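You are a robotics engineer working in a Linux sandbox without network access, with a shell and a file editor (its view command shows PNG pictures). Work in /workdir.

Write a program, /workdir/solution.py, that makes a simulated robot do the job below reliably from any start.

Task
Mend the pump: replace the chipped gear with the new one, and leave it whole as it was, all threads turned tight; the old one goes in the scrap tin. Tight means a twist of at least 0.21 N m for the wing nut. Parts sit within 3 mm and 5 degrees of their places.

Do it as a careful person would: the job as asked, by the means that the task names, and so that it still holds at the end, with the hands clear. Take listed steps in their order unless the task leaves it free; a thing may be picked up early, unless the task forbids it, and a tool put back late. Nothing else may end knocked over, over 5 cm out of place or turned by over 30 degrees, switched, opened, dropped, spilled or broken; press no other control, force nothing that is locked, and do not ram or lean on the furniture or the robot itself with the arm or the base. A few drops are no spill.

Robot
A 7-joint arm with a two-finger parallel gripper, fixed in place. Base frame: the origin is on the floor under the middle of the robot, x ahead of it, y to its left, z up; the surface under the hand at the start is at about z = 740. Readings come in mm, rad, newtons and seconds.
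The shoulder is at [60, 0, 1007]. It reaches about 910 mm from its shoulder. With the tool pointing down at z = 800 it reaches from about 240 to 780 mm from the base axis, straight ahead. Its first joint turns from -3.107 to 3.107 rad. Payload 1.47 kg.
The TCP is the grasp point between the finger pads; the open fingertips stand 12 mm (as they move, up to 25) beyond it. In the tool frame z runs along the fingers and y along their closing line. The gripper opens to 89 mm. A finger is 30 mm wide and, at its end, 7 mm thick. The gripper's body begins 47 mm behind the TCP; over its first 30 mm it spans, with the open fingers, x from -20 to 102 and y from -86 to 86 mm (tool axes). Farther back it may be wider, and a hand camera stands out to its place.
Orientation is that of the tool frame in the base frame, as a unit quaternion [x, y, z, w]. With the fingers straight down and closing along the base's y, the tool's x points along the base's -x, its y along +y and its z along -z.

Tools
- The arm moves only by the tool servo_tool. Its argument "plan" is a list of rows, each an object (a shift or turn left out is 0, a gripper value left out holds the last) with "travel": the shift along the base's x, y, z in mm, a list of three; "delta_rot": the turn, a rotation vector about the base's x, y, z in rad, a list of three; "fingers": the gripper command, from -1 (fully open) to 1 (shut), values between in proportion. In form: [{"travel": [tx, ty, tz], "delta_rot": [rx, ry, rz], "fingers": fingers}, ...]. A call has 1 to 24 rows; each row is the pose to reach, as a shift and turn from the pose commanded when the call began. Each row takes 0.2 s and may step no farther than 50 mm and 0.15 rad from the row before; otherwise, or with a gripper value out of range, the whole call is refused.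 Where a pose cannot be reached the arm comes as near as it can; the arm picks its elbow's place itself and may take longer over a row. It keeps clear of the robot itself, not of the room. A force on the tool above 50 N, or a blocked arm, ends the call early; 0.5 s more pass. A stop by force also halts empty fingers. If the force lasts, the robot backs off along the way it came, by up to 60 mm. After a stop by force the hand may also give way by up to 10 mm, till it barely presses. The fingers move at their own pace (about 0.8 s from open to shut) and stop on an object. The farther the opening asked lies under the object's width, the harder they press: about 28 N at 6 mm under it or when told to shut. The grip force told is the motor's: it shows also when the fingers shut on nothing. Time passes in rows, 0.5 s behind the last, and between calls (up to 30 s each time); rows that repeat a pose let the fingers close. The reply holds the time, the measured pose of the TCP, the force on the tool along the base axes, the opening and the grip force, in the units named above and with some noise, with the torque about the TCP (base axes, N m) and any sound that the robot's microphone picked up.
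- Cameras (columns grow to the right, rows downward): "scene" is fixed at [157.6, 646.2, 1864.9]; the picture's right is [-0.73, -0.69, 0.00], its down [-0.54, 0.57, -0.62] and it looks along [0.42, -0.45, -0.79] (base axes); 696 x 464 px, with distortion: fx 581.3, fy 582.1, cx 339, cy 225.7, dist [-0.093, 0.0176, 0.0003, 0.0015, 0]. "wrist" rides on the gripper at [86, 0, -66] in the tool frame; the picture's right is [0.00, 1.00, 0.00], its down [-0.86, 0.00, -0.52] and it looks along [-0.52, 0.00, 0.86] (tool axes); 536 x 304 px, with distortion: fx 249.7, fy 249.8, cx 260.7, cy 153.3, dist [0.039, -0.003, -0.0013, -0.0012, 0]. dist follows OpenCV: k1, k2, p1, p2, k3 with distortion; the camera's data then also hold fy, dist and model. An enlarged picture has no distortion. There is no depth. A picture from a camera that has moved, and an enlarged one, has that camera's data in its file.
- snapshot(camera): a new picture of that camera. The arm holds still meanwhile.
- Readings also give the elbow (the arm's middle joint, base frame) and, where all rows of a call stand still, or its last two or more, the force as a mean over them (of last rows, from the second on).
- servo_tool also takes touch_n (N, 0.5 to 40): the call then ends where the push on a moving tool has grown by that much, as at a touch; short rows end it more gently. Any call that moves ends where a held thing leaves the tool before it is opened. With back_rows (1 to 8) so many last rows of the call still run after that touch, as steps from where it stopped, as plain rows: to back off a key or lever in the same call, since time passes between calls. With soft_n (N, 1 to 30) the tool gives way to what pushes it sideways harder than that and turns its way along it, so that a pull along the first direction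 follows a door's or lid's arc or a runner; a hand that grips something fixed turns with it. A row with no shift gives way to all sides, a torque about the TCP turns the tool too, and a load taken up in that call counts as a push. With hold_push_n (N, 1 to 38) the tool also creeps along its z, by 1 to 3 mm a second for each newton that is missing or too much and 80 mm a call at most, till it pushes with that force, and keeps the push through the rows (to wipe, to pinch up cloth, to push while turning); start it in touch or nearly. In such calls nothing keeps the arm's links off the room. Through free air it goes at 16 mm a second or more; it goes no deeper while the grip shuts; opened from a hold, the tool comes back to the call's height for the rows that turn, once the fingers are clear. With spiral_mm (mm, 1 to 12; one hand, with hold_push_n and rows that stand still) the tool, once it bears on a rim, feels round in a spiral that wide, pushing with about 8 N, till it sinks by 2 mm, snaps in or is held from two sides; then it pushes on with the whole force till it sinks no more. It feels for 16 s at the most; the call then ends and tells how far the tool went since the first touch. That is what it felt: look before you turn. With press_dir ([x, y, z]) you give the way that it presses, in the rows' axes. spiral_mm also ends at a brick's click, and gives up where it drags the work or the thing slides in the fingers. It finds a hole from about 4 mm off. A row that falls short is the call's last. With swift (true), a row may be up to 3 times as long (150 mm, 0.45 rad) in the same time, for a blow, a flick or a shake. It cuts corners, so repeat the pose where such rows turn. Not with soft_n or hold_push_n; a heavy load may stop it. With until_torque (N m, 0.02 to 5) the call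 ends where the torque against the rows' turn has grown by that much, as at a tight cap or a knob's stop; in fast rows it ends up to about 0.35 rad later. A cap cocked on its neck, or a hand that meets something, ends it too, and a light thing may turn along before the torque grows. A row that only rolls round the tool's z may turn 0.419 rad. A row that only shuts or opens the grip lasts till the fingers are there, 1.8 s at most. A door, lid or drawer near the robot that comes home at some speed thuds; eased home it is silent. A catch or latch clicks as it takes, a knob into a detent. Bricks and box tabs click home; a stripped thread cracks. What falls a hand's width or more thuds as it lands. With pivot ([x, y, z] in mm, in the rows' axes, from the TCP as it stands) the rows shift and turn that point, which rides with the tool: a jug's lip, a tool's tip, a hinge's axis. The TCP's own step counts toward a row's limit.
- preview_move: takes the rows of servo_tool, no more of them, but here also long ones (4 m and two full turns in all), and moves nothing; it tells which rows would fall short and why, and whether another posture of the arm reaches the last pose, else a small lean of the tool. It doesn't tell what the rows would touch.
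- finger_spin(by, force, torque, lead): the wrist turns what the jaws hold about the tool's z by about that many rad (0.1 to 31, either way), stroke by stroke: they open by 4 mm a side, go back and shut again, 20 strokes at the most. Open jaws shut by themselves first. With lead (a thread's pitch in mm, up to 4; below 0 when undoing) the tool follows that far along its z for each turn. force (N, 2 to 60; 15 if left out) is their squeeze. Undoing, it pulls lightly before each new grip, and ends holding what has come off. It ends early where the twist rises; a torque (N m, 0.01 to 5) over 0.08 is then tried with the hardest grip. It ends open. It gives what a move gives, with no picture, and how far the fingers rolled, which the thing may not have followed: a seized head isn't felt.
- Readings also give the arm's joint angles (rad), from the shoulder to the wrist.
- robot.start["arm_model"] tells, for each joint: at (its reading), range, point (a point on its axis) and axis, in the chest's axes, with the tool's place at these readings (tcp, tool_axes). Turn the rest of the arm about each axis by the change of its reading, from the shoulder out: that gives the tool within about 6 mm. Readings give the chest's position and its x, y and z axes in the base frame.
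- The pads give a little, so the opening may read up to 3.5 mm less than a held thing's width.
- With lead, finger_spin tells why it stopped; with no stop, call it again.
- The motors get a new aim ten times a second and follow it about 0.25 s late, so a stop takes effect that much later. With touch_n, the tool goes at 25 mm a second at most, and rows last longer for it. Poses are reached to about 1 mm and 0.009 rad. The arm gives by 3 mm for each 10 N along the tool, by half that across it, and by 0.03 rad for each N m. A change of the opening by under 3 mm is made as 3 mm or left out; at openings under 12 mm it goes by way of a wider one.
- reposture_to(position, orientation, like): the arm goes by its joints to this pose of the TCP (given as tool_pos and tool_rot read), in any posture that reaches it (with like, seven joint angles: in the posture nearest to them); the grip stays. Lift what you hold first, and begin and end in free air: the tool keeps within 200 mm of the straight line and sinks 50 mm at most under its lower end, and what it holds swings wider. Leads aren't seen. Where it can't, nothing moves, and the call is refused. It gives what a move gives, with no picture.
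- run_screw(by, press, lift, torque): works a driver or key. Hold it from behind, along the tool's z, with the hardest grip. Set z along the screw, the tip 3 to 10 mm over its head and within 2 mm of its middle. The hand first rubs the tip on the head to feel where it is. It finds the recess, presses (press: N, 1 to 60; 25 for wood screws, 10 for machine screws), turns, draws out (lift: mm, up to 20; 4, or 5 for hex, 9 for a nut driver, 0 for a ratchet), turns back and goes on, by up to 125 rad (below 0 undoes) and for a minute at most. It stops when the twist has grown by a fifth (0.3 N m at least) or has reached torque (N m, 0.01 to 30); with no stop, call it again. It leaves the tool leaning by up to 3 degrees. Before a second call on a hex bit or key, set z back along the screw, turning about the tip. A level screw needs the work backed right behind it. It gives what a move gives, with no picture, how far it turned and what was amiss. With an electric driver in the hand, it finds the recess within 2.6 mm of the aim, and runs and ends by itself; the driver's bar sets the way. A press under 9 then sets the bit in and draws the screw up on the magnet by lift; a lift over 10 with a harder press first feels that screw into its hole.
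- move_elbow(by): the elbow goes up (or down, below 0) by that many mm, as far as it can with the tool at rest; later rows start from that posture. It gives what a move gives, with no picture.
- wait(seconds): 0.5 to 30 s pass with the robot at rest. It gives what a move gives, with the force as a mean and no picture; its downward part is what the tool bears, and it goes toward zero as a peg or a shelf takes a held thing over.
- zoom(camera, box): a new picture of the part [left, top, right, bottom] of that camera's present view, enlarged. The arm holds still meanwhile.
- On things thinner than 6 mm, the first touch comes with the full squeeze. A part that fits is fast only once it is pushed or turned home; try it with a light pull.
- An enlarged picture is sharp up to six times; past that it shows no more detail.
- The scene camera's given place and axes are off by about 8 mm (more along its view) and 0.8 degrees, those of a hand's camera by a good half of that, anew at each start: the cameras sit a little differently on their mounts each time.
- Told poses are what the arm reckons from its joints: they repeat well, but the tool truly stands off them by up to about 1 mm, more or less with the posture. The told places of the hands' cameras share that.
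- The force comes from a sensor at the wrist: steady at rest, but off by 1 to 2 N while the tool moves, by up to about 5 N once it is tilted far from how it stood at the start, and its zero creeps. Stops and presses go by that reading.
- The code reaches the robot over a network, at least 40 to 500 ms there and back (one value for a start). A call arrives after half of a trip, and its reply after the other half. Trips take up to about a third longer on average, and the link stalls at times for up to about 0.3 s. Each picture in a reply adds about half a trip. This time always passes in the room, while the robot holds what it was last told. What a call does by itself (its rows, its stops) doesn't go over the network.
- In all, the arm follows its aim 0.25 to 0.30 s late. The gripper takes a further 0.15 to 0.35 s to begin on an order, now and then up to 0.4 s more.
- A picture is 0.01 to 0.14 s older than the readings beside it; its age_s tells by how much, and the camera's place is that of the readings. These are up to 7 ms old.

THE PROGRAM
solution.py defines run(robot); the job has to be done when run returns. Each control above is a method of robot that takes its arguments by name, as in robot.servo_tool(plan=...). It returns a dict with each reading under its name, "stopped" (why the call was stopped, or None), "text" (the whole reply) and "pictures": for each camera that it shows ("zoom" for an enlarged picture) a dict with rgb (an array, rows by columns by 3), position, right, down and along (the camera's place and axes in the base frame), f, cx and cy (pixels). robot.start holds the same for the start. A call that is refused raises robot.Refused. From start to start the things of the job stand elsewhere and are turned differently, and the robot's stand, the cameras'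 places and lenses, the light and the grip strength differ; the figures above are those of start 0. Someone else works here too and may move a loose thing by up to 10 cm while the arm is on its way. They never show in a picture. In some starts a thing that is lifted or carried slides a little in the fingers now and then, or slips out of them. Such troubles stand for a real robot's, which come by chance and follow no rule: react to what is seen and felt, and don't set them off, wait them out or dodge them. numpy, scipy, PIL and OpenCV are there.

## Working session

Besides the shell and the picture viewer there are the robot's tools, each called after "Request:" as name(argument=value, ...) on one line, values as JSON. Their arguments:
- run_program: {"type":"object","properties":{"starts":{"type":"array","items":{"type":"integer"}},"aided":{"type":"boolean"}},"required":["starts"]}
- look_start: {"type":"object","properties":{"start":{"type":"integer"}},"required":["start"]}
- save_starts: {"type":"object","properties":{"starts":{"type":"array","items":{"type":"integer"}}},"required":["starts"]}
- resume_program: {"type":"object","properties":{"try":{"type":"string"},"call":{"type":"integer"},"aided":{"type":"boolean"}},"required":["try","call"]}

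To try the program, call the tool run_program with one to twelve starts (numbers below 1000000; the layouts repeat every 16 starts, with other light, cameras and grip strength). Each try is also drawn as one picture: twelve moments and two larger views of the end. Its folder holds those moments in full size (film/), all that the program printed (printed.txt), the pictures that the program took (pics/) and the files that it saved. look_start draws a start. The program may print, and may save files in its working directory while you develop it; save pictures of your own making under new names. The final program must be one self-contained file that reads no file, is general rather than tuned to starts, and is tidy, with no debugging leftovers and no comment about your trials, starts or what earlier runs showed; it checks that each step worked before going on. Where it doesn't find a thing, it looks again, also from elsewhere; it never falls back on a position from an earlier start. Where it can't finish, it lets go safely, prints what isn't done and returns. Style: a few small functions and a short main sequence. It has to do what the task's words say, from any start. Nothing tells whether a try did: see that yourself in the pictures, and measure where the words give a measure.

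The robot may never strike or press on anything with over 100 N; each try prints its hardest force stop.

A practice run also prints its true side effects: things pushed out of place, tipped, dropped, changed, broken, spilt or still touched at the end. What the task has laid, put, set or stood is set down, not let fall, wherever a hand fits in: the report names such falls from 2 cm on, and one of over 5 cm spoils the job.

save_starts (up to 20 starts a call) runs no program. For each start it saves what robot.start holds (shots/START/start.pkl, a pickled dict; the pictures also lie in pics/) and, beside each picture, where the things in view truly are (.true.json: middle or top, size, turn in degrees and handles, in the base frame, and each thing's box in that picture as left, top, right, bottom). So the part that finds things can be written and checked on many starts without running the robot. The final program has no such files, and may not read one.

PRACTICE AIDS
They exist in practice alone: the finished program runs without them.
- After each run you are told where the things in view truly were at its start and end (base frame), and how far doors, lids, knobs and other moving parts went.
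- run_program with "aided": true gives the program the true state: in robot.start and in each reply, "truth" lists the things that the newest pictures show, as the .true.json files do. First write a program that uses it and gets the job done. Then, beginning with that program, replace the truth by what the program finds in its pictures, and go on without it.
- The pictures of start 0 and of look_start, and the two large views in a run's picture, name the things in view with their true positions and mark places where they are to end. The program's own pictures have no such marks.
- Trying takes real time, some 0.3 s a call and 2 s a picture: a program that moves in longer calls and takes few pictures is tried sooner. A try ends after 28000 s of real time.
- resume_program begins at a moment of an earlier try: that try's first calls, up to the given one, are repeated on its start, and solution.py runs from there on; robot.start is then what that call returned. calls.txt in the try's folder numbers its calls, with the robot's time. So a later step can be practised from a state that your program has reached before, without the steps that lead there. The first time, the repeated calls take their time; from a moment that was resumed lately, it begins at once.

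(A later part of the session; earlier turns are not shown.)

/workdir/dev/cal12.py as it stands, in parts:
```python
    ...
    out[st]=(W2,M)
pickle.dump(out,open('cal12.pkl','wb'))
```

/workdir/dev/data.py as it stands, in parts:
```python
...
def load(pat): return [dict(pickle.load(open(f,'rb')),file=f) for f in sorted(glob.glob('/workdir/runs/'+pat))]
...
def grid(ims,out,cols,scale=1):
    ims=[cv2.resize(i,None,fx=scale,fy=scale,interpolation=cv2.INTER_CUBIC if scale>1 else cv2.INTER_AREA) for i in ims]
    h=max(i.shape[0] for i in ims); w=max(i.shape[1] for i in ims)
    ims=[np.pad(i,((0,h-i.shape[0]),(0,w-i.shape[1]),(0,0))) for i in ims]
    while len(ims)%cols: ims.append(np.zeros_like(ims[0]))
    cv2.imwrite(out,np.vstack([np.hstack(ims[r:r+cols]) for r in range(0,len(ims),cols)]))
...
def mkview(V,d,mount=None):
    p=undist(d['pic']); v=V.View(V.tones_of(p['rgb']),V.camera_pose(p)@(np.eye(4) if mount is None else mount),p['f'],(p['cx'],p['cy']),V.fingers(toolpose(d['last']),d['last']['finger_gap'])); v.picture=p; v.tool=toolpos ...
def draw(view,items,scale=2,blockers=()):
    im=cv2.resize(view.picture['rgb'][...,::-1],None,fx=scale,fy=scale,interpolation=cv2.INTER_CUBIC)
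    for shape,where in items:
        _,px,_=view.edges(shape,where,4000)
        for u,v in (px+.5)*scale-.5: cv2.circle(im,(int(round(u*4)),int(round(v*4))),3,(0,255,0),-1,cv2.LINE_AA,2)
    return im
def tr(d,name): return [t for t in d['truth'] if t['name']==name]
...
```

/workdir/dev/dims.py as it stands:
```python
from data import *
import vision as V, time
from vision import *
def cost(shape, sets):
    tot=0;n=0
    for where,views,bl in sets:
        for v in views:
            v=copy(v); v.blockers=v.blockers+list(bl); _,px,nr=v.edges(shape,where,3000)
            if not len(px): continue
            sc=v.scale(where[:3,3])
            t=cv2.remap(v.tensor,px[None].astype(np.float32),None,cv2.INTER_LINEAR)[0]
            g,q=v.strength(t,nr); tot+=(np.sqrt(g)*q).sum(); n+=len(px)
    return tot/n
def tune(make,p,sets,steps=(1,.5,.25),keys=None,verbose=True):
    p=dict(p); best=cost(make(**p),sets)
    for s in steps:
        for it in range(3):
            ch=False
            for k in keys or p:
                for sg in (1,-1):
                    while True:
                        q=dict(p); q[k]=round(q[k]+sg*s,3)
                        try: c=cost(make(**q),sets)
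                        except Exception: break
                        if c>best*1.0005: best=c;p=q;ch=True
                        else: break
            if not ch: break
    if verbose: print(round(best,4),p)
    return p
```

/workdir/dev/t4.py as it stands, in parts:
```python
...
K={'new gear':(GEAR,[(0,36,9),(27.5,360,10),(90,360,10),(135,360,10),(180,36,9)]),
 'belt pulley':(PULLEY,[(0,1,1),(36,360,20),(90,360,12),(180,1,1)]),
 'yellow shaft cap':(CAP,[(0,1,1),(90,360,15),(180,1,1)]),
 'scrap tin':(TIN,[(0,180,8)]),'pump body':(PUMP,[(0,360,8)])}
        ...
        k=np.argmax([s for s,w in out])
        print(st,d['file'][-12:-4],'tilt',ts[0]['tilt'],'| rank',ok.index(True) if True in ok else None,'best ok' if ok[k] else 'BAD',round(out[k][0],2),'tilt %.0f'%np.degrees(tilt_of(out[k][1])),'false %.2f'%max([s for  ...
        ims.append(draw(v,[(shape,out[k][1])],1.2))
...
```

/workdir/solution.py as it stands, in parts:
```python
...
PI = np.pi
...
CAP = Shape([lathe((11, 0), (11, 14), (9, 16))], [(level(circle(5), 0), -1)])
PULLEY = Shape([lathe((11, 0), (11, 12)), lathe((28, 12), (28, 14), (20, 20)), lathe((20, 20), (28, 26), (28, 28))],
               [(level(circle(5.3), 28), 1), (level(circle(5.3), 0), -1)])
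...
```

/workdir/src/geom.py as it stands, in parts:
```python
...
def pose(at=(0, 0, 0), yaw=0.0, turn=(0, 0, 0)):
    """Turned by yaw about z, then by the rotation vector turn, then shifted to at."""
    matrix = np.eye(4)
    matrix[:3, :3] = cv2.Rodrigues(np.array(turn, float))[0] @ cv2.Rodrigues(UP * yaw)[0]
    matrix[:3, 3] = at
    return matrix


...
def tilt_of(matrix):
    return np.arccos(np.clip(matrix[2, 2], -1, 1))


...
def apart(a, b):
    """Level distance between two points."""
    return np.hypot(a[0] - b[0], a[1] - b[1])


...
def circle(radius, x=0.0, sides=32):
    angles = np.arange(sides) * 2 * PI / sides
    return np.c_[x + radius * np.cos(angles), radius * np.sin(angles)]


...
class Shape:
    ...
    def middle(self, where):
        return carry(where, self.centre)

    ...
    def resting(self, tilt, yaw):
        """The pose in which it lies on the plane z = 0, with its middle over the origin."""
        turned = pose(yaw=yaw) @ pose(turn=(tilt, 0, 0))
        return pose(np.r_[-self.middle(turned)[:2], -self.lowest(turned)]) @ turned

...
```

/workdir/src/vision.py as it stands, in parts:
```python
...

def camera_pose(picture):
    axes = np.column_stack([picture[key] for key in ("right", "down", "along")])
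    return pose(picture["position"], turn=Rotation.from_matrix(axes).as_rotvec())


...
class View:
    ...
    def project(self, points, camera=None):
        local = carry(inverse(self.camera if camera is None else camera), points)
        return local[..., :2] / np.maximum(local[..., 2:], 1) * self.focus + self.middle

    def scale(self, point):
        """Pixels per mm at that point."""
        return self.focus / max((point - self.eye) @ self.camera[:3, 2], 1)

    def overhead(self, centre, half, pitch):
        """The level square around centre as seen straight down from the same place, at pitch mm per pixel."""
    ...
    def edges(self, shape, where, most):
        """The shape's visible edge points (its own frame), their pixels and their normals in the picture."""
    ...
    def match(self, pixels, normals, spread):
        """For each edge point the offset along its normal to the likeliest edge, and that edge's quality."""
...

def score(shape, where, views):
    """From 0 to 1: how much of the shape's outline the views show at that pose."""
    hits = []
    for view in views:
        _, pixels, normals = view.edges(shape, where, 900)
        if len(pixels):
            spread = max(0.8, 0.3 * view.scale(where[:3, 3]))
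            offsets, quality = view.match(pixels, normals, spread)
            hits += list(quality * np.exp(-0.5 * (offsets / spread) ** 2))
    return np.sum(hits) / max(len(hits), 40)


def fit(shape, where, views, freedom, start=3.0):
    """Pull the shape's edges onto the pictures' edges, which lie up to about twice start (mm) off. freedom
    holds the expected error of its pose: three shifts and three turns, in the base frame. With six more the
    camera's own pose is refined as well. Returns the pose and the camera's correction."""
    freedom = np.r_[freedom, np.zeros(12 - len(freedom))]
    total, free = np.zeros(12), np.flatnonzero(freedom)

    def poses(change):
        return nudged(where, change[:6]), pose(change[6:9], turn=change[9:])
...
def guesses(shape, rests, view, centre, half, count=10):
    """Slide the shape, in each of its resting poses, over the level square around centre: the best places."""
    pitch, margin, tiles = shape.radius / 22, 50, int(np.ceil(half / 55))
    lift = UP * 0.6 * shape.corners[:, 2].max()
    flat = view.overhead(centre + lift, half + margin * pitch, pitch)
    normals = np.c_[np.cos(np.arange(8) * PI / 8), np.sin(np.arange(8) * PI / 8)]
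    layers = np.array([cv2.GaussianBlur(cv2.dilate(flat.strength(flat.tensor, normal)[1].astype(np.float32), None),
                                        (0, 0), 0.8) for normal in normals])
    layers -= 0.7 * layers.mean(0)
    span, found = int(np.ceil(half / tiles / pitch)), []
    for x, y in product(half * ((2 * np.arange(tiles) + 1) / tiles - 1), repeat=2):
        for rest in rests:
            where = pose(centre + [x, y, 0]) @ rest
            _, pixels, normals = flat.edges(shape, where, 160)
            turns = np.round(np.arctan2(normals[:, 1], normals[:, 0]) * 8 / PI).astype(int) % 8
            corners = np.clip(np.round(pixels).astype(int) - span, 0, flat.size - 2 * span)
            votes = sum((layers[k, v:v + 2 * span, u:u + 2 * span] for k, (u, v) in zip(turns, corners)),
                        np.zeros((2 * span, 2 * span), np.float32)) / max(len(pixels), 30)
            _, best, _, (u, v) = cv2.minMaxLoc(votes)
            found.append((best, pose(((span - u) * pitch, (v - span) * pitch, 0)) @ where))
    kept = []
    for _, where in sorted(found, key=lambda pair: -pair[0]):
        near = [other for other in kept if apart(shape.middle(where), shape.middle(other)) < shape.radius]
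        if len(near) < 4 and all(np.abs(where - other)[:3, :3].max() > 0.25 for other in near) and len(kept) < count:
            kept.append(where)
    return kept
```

View /workdir/dev/m2.png

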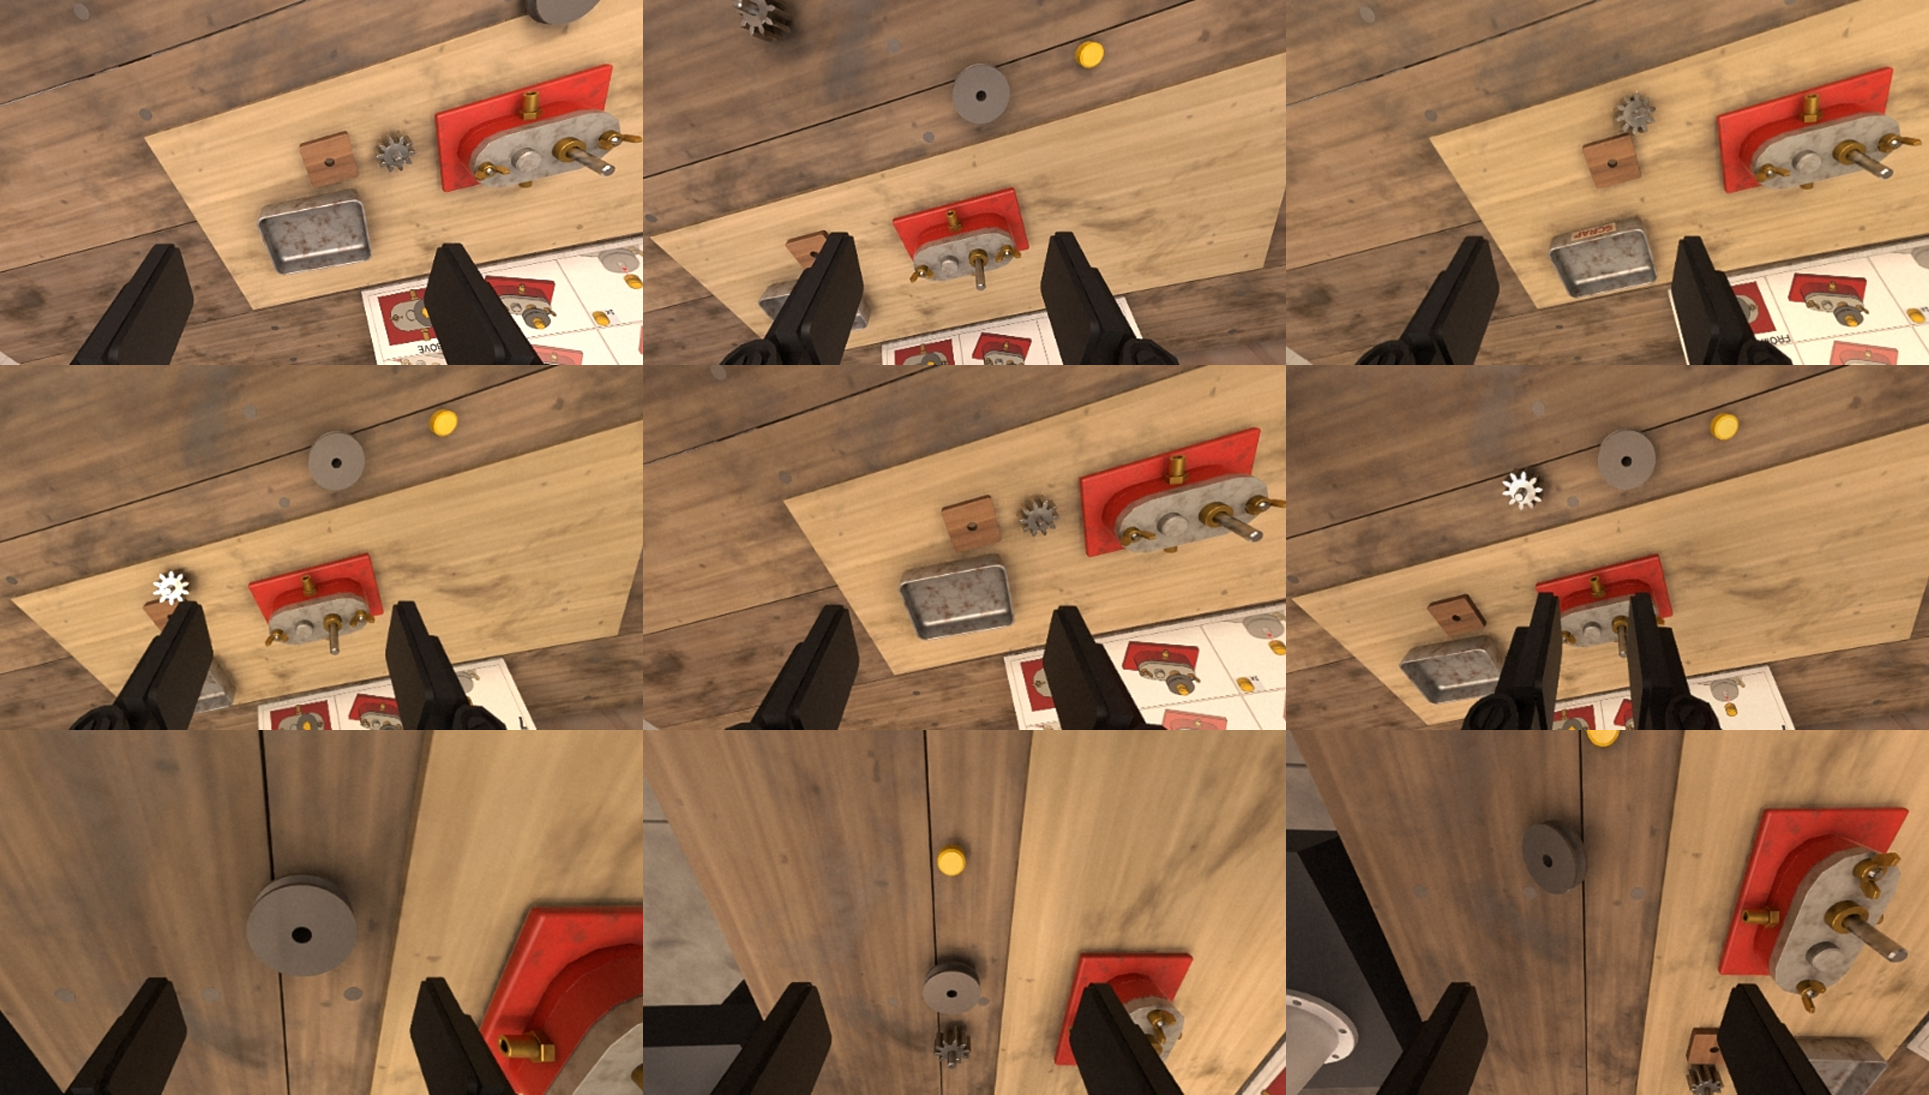

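View /workdir/dev/m1.png

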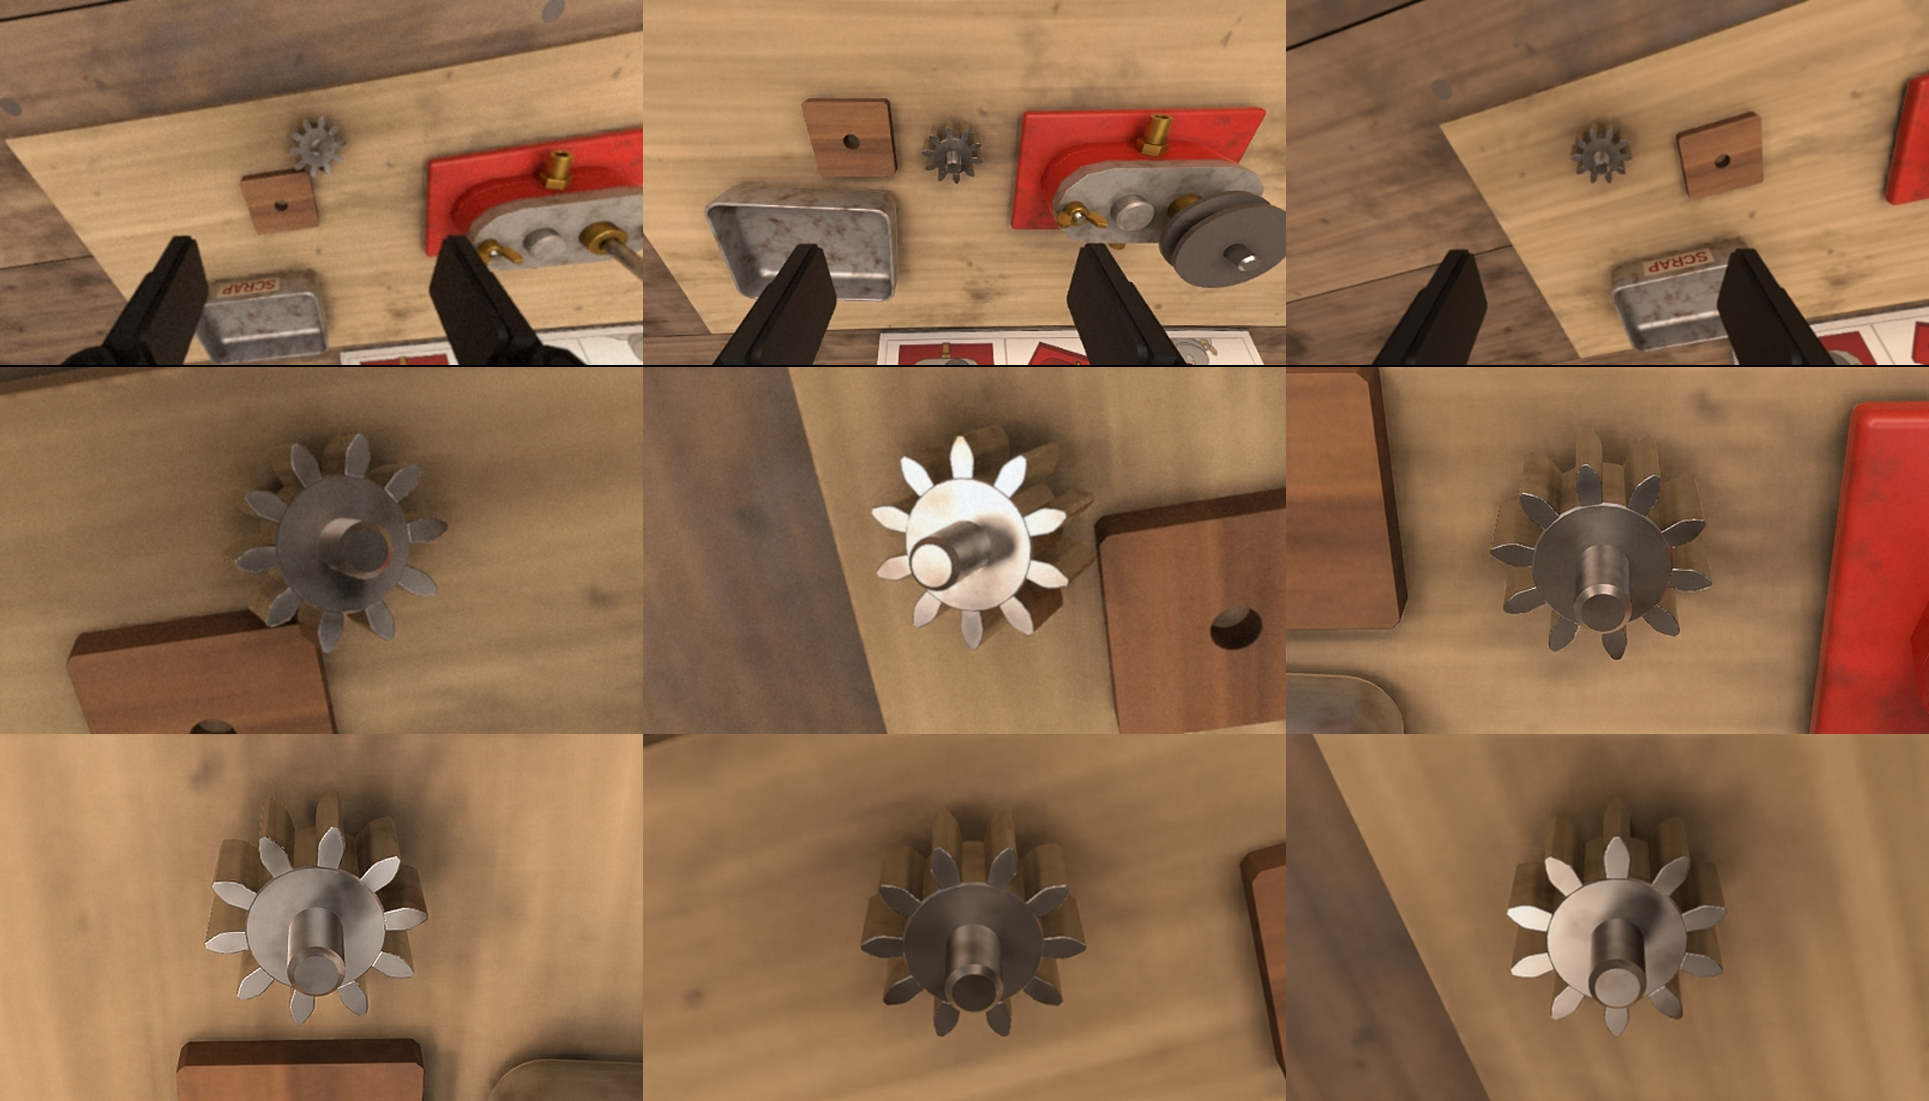

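```bash
cd /workdir && python - <<'E'
s=open('src/vision.py').read()
a=s.index('def score('); b=s.index('def fit(')
s=s[:a]+'''def weakest(hits, normals, counts):
    """The share of edge points that found an edge, for the direction in which fewest did. hits[k] sums up
    counts[k] points with the normal normals[k]."""
    weights = (COMPASS[::2] @ normals.T) ** 2
    return (np.tensordot(weights / np.maximum(weights @ counts, 15)[:, None], hits, 1)).min(0)


def score(shape, where, views):
    """From 0 to 1: how much of the shape's outline the views show at that pose."""
    hits, directions = [], []
    for view in views:
        _, pixels, normals = view.edges(shape, where, 900)
        if len(pixels):
            spread = max(0.8, 0.3 * view.scale(where[:3, 3]))
            offsets, quality = view.match(pixels, normals, spread)
            hits += list(quality * np.exp(-0.5 * (offsets / spread) ** 2))
            directions += list(normals)
    return weakest(np.array(hits), np.array(directions), np.ones(len(hits))) if hits else 0.0


'''+s[b:]
s=s.replace('''    normals = np.c_[np.cos(np.arange(8) * PI / 8), np.sin(np.arange(8) * PI / 8)]
''','').replace("(0, 0), 0.8) for normal in normals])","(0, 0), 0.8) for normal in COMPASS])")
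s=s.replace('''            votes = sum((layers[k, v:v + 2 * span, u:u + 2 * span] for k, (u, v) in zip(turns, corners)),
                        np.zeros((2 * span, 2 * span), np.float32)) / max(len(pixels), 30)
            _, best, _, (u, v) = cv2.minMaxLoc(votes)
''','''            votes = np.zeros((8, 2 * span, 2 * span), np.float32)
            for k, (u, v) in zip(turns, corners):
                votes[k] += layers[k, v:v + 2 * span, u:u + 2 * span]
            _, best, _, (u, v) = cv2.minMaxLoc(weakest(votes, COMPASS, np.bincount(turns, minlength=8)))
''')
s=s.replace("\n\n\ndef camera_pose","\nCOMPASS = circle(1, sides=16)[:8]\n\n\ndef camera_pose")
open('src/vision.py','w').write(s)
E
cd dev && export PYTHONDONTWRITEBYTECODE=1 && time python t4.py 'new gear' wide
```

```text
34 d08_wide tilt 0 | rank 3 BAD 0.22 tilt 90 false 0.22 t 2.4 2.9
34 d16_wide tilt 28 | rank None BAD 0.15 tilt 89 false 0.15 t 2.4 2.8
49 d08_wide tilt 27 | rank None BAD 0.23 tilt 87 false 0.23 t 2.3 2.7
49 d14_wide tilt 27 | rank 2 best ok 0.35 tilt 136 false 0.21 t 2.2 2.6
50 d08_wide tilt 0 | rank 5 best ok 0.23 tilt 28 false 0.21 t 2.2 2.7
50 d19_wide tilt 0 | rank 0 best ok 0.27 tilt 0 false 0.23 t 2.3 2.7
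51 d08_wide tilt 0 | rank 0 BAD 0.21 tilt 89 false 0.21 t 2.1 2.5
51 d17_wide tilt 28 | rank 2 BAD 0.25 tilt 86 false 0.25 t 2.1 2.5
52 d08_wide tilt 0 | rank 0 best ok 0.26 tilt 1 false 0.25 t 2.1 2.5
52 d19_wide tilt 0 | rank 0 best ok 0.35 tilt 26 false 0.15 t 2.2 2.6
53 d08_wide tilt 0 | rank 0 best ok 0.17 tilt 1 false 0.15 t 2.3 2.7
53 d19_wide tilt 0 | rank 0 BAD 0.25 tilt 87 false 0.25 t 2.2 2.6
54 d08_wide tilt 0 | rank 0 best ok 0.26 tilt 26 false 0.22 t 2.1 2.5
54 d19_wide tilt 0 | rank 0 best ok 0.3 tilt 26 false 0.23 t 2.1 2.6
55 d08_wide tilt 27 | rank 2 BAD 0.23 tilt 90 false 0.23 t 2.2 2.6
55 d15_wide tilt 27 | rank 0 best ok 0.27 tilt 28 false 0.15 t 2.0 2.3
56 d08_wide tilt 0 | rank 0 best ok 0.24 tilt 179 false 0.17 t 2.0 2.4
56 d19_wide tilt 0 | rank 0 best ok 0.3 tilt 27 false 0.21 t 1.9 2.3
57 d08_wide tilt 0 | rank 1 best ok 0.2 tilt 1 false 0.19 t 2.0 2.4
57 d18_wide tilt 0 | rank 0 best ok 0.28 tilt 26 false 0.22 t 2.0 2.3
58 d08_wide tilt 0 | rank 4 BAD 0.27 tilt 90 false 0.27 t 1.9 2.3
58 d16_wide tilt 0 | rank 0 best ok 0.28 tilt 26 false 0.27 t 2.0 2.4
59 d08_wide tilt 0 | rank 1 best ok 0.24 tilt 1 false 0.22 t 2.0 2.5
59 d15_wide tilt 0 | rank 0 best ok 0.3 tilt 26 false 0.17 t 2.1 2.5
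real	1m2.606s
user	1m1.485s
sys	0m0.196s
```

```bash
cd /workdir/dev && export PYTHONDONTWRITEBYTECODE=1 && cat > t5.py <<'E'
from dims import *
C=pickle.load(open('cal14.pkl','rb'))
ims=[]
def odd(flat,k):
    t=np.nan_to_num(flat.tones,nan=0)
    bg=np.dstack([cv2.medianBlur(np.clip(t[...,c]*s+o,0,255).astype(np.uint8),k).astype(np.float32) for c,(s,o) in enumerate(((40,0),(100,100),(100,128)))])
    bg=(bg-[0,100,128])/[40,100,100]
    return flat.tones-bg
for st,i in ((34,1),(49,0),(51,1),(55,0),(58,0),(53,1)):
    d=load('014_start%d/*wide.pkl'%st)[i]; v=mkview(V,d,C[st][1]); c=np.array(tr(d,'new gear')[0]['centre'])
    f=v.overhead(np.r_[c[:2]+[40,60],765],230,1.5)
    t=np.nan_to_num(f.tones)
    o=np.nan_to_num(odd(f,61))
    row=[np.clip((t[...,0]-3)*100,0,255),np.clip(t[...,1]*200+30,0,255),np.clip(t[...,2]*400+128,0,255),np.clip(o[...,0]*150+128,0,255),np.clip(o[...,1]*300+128,0,255),np.clip(o[...,2]*500+128,0,255)]
    ims+=[cv2.cvtColor(r.astype(np.uint8),cv2.COLOR_GRAY2BGR) for r in row]
grid(ims,'m1.png',6)
E
python t5.py
```

```text
(no output)
```

View /workdir/dev/m1.png

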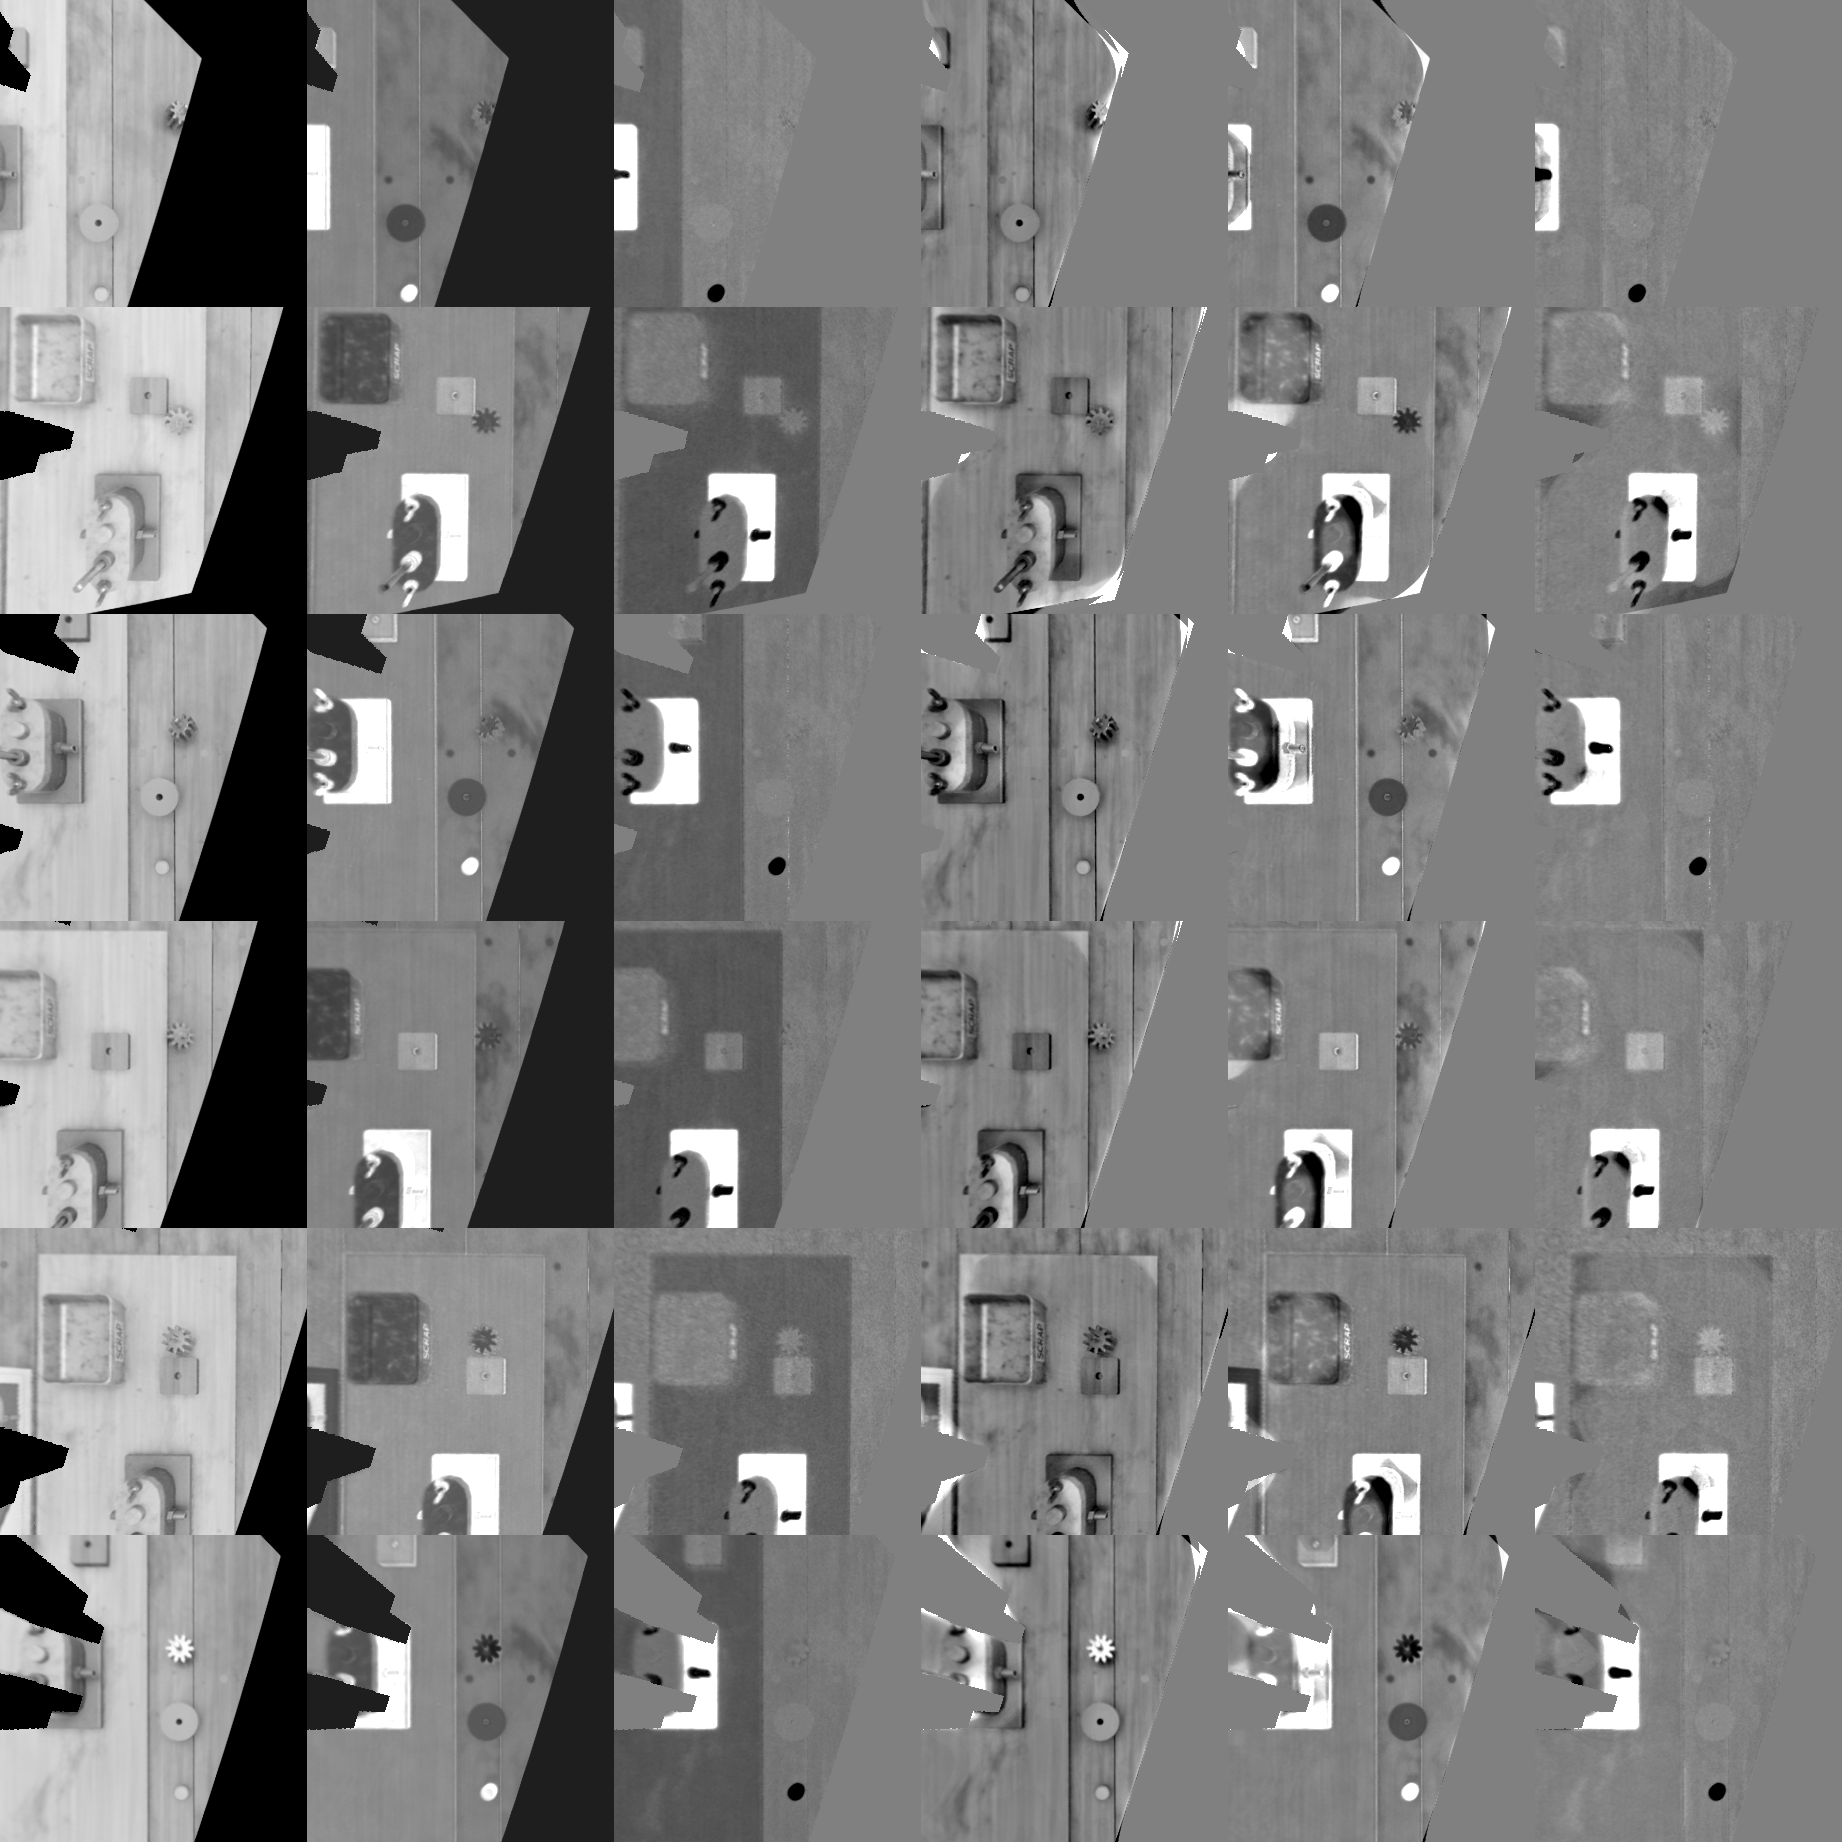

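```bash
cd /workdir/dev && export PYTHONDONTWRITEBYTECODE=1 && cat > t5.py <<'E'
from dims import *
C=pickle.load(open('cal14.pkl','rb'))
ims=[]
def clutter(flat,sigma):
    xx,xy,yy=cv2.split(cv2.GaussianBlur(flat.tensor,(0,0),sigma))
    return np.sqrt(np.maximum((xx+yy)/2-np.hypot((xx-yy)/2,xy),0))
for st,i in ((34,1),(49,0),(51,1),(55,0),(58,0),(53,1)):
    d=load('014_start%d/*wide.pkl'%st)[i]; v=mkview(V,d,C[st][1]); c=np.array(tr(d,'new gear')[0]['centre'])
    f=v.overhead(np.r_[c[:2]+[40,60],765],230,1.5)
    t=np.nan_to_num(f.tones)
    row=[np.clip((t[...,0]-3)*100,0,255)]+[np.clip(clutter(f,s)*5000,0,255) for s in (3,6,10)]+[np.clip(clutter(f,8)/(clutter(f,30)+.005)*100,0,255)]
    ims+=[cv2.cvtColor(r.astype(np.uint8),cv2.COLOR_GRAY2BGR) for r in row]
grid(ims,'m1.png',5)
E
python t5.py
cat > t6.py <<'E'
from dims import *
C=pickle.load(open('cal12.pkl','rb'))
def rests(shape,table): return [shape.resting(np.radians(t),np.radians(y)) for t,span,step in table for y in np.arange(0,span,step)]
K={'new gear':(GEAR,[(0,36,9),(27.5,360,10),(90,360,10),(135,360,10),(180,36,9)]),
 'belt pulley':(PULLEY,[(0,1,1),(36,360,20),(90,360,12),(180,1,1)]),
 'yellow shaft cap':(CAP,[(0,1,1),(90,360,15),(180,1,1)])}
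name=sys.argv[1]; shape,table=K[name]; R=rests(shape,table); rng=np.random.default_rng(0); ims=[]
for st in C:
    for d in load('012_start%d/*_%s.pkl'%(st,sys.argv[2])):
        ts=tr(d,name)
        if not ts: continue
        v=mkview(V,d,C[st][1]); c=np.array(ts[0]['centre']); t=time.time()
        px=v.project(c)
        if (px<30).any() or (px>v.size-30).any(): continue
        G=guesses(shape,R,v,np.r_[c[:2]+rng.uniform(-15,15,2),748],30); t1=time.time()-t
        out=[]
        for g in G:
            w,_=fit(shape,g,[v],[5,5,5,.1,.1,.2],shape.radius/10); out.append((score(shape,w,[v]),w))
        ok=[apart(shape.middle(w),c)<4 and abs(np.degrees(tilt_of(w))-ts[0]['tilt'])<8 for s,w in out]
        k=np.argmax([s for s,w in out])
        print(st,d['file'][-12:-4],'tilt',ts[0]['tilt'],'| rank',ok.index(True) if True in ok else None,'best ok' if ok[k] else 'BAD',round(out[k][0],2),'tilt %.0f'%np.degrees(tilt_of(out[k][1])),(shape.middle(out[k][1])-c).round(1),'false %.2f'%max([s for (s,w),o in zip(out,ok) if not o]+[0]),'t %.1f %.1f'%(t1,time.time()-t))
        ims.append(draw(v,[(shape,out[k][1])],1.2))
grid(ims[:12],'m2.png',3)
E
python t6.py 'new gear' gear
```

```text
33 d14_gear tilt 27 | rank 0 best ok 0.46 tilt 26 [-0.3  0.   0.6] false 0.22 t 0.2 0.5
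33 d15_gear tilt 27 | rank 1 best ok 0.55 tilt 27 [-0.1 -0.4  0.6] false 0.22 t 0.2 0.4
34 d14_gear tilt 0 | rank 1 best ok 0.42 tilt 0 [ 0.7  0.  -0.4] false 0.19 t 0.2 0.4
34 d15_gear tilt 0 | rank 0 best ok 0.62 tilt 0 [ 0.5 -0.2 -0.2] false 0.28 t 0.2 0.4
36 d14_gear tilt 0 | rank 1 BAD 0.54 tilt 179 [-0.3 -0.  -7.6] false 0.54 t 0.2 0.4
36 d15_gear tilt 0 | rank 0 best ok 0.62 tilt 0 [ 0.1 -0.6  0. ] false 0.19 t 0.2 0.4
38 d14_gear tilt 0 | rank 0 best ok 0.57 tilt 0 [-0.1  0.5 -0.2] false 0.55 t 0.2 0.5
38 d15_gear tilt 0 | rank 1 best ok 0.64 tilt 0 [-0.   0.7  0.1] false 0.59 t 0.2 0.4
39 d14_gear tilt 27 | rank 0 best ok 0.7 tilt 27 [-0.9  0.8  2.7] false 0.40 t 0.2 0.4
39 d15_gear tilt 27 | rank 0 best ok 0.55 tilt 27 [0.1 0.9 1.4] false 0.15 t 0.2 0.5
40 d14_gear tilt 0 | rank 0 best ok 0.48 tilt 0 [ 0.7  0.7 -0.7] false 0.21 t 0.2 0.4
40 d15_gear tilt 0 | rank 1 best ok 0.52 tilt 0 [-0.1  0.5 -0.1] false 0.22 t 0.3 0.5
43 d14_gear tilt 0 | rank 0 best ok 0.57 tilt 0 [-0.3  0.7  0.4] false 0.54 t 0.2 0.4
43 d15_gear tilt 0 | rank 2 best ok 0.61 tilt 0 [ 0.1  0.6 -0.2] false 0.26 t 0.2 0.4
44 d14_gear tilt 0 | rank 0 best ok 0.53 tilt 0 [-1.1  0.1 -0.1] false 0.23 t 0.2 0.5
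44 d15_gear tilt 0 | rank 1 best ok 0.66 tilt 0 [0.3 0.5 0.1] false 0.58 t 0.2 0.4
45 d14_gear tilt 0 | rank 0 BAD 0.52 tilt 179 [-0.7  0.5 -7.4] false 0.52 t 0.2 0.4
45 d15_gear tilt 0 | rank 1 best ok 0.65 tilt 0 [ 0.3  0.2 -0.5] false 0.60 t 0.2 0.5
46 d14_gear tilt 27 | rank 0 best ok 0.54 tilt 26 [ 0.1 -0.7 -0.1] false 0.30 t 0.2 0.4
46 d15_gear tilt 27 | rank 0 best ok 0.52 tilt 26 [0.5 1.  0.8] false 0.14 t 0.2 0.4
47 d14_gear tilt 27 | rank 0 best ok 0.47 tilt 26 [0.1 1.1 0.8] false 0.10 t 0.2 0.4
47 d15_gear tilt 27 | rank 0 best ok 0.47 tilt 27 [0.2 1.1 1.1] false 0.16 t 0.2 0.5
48 d14_gear tilt 0 | rank 2 best ok 0.5 tilt 0 [0.9 0.2 0.9] false 0.22 t 0.2 0.4
48 d15_gear tilt 0 | rank 1 best ok 0.62 tilt 0 [ 1.   0.1 -0. ] false 0.25 t 0.2 0.4
```

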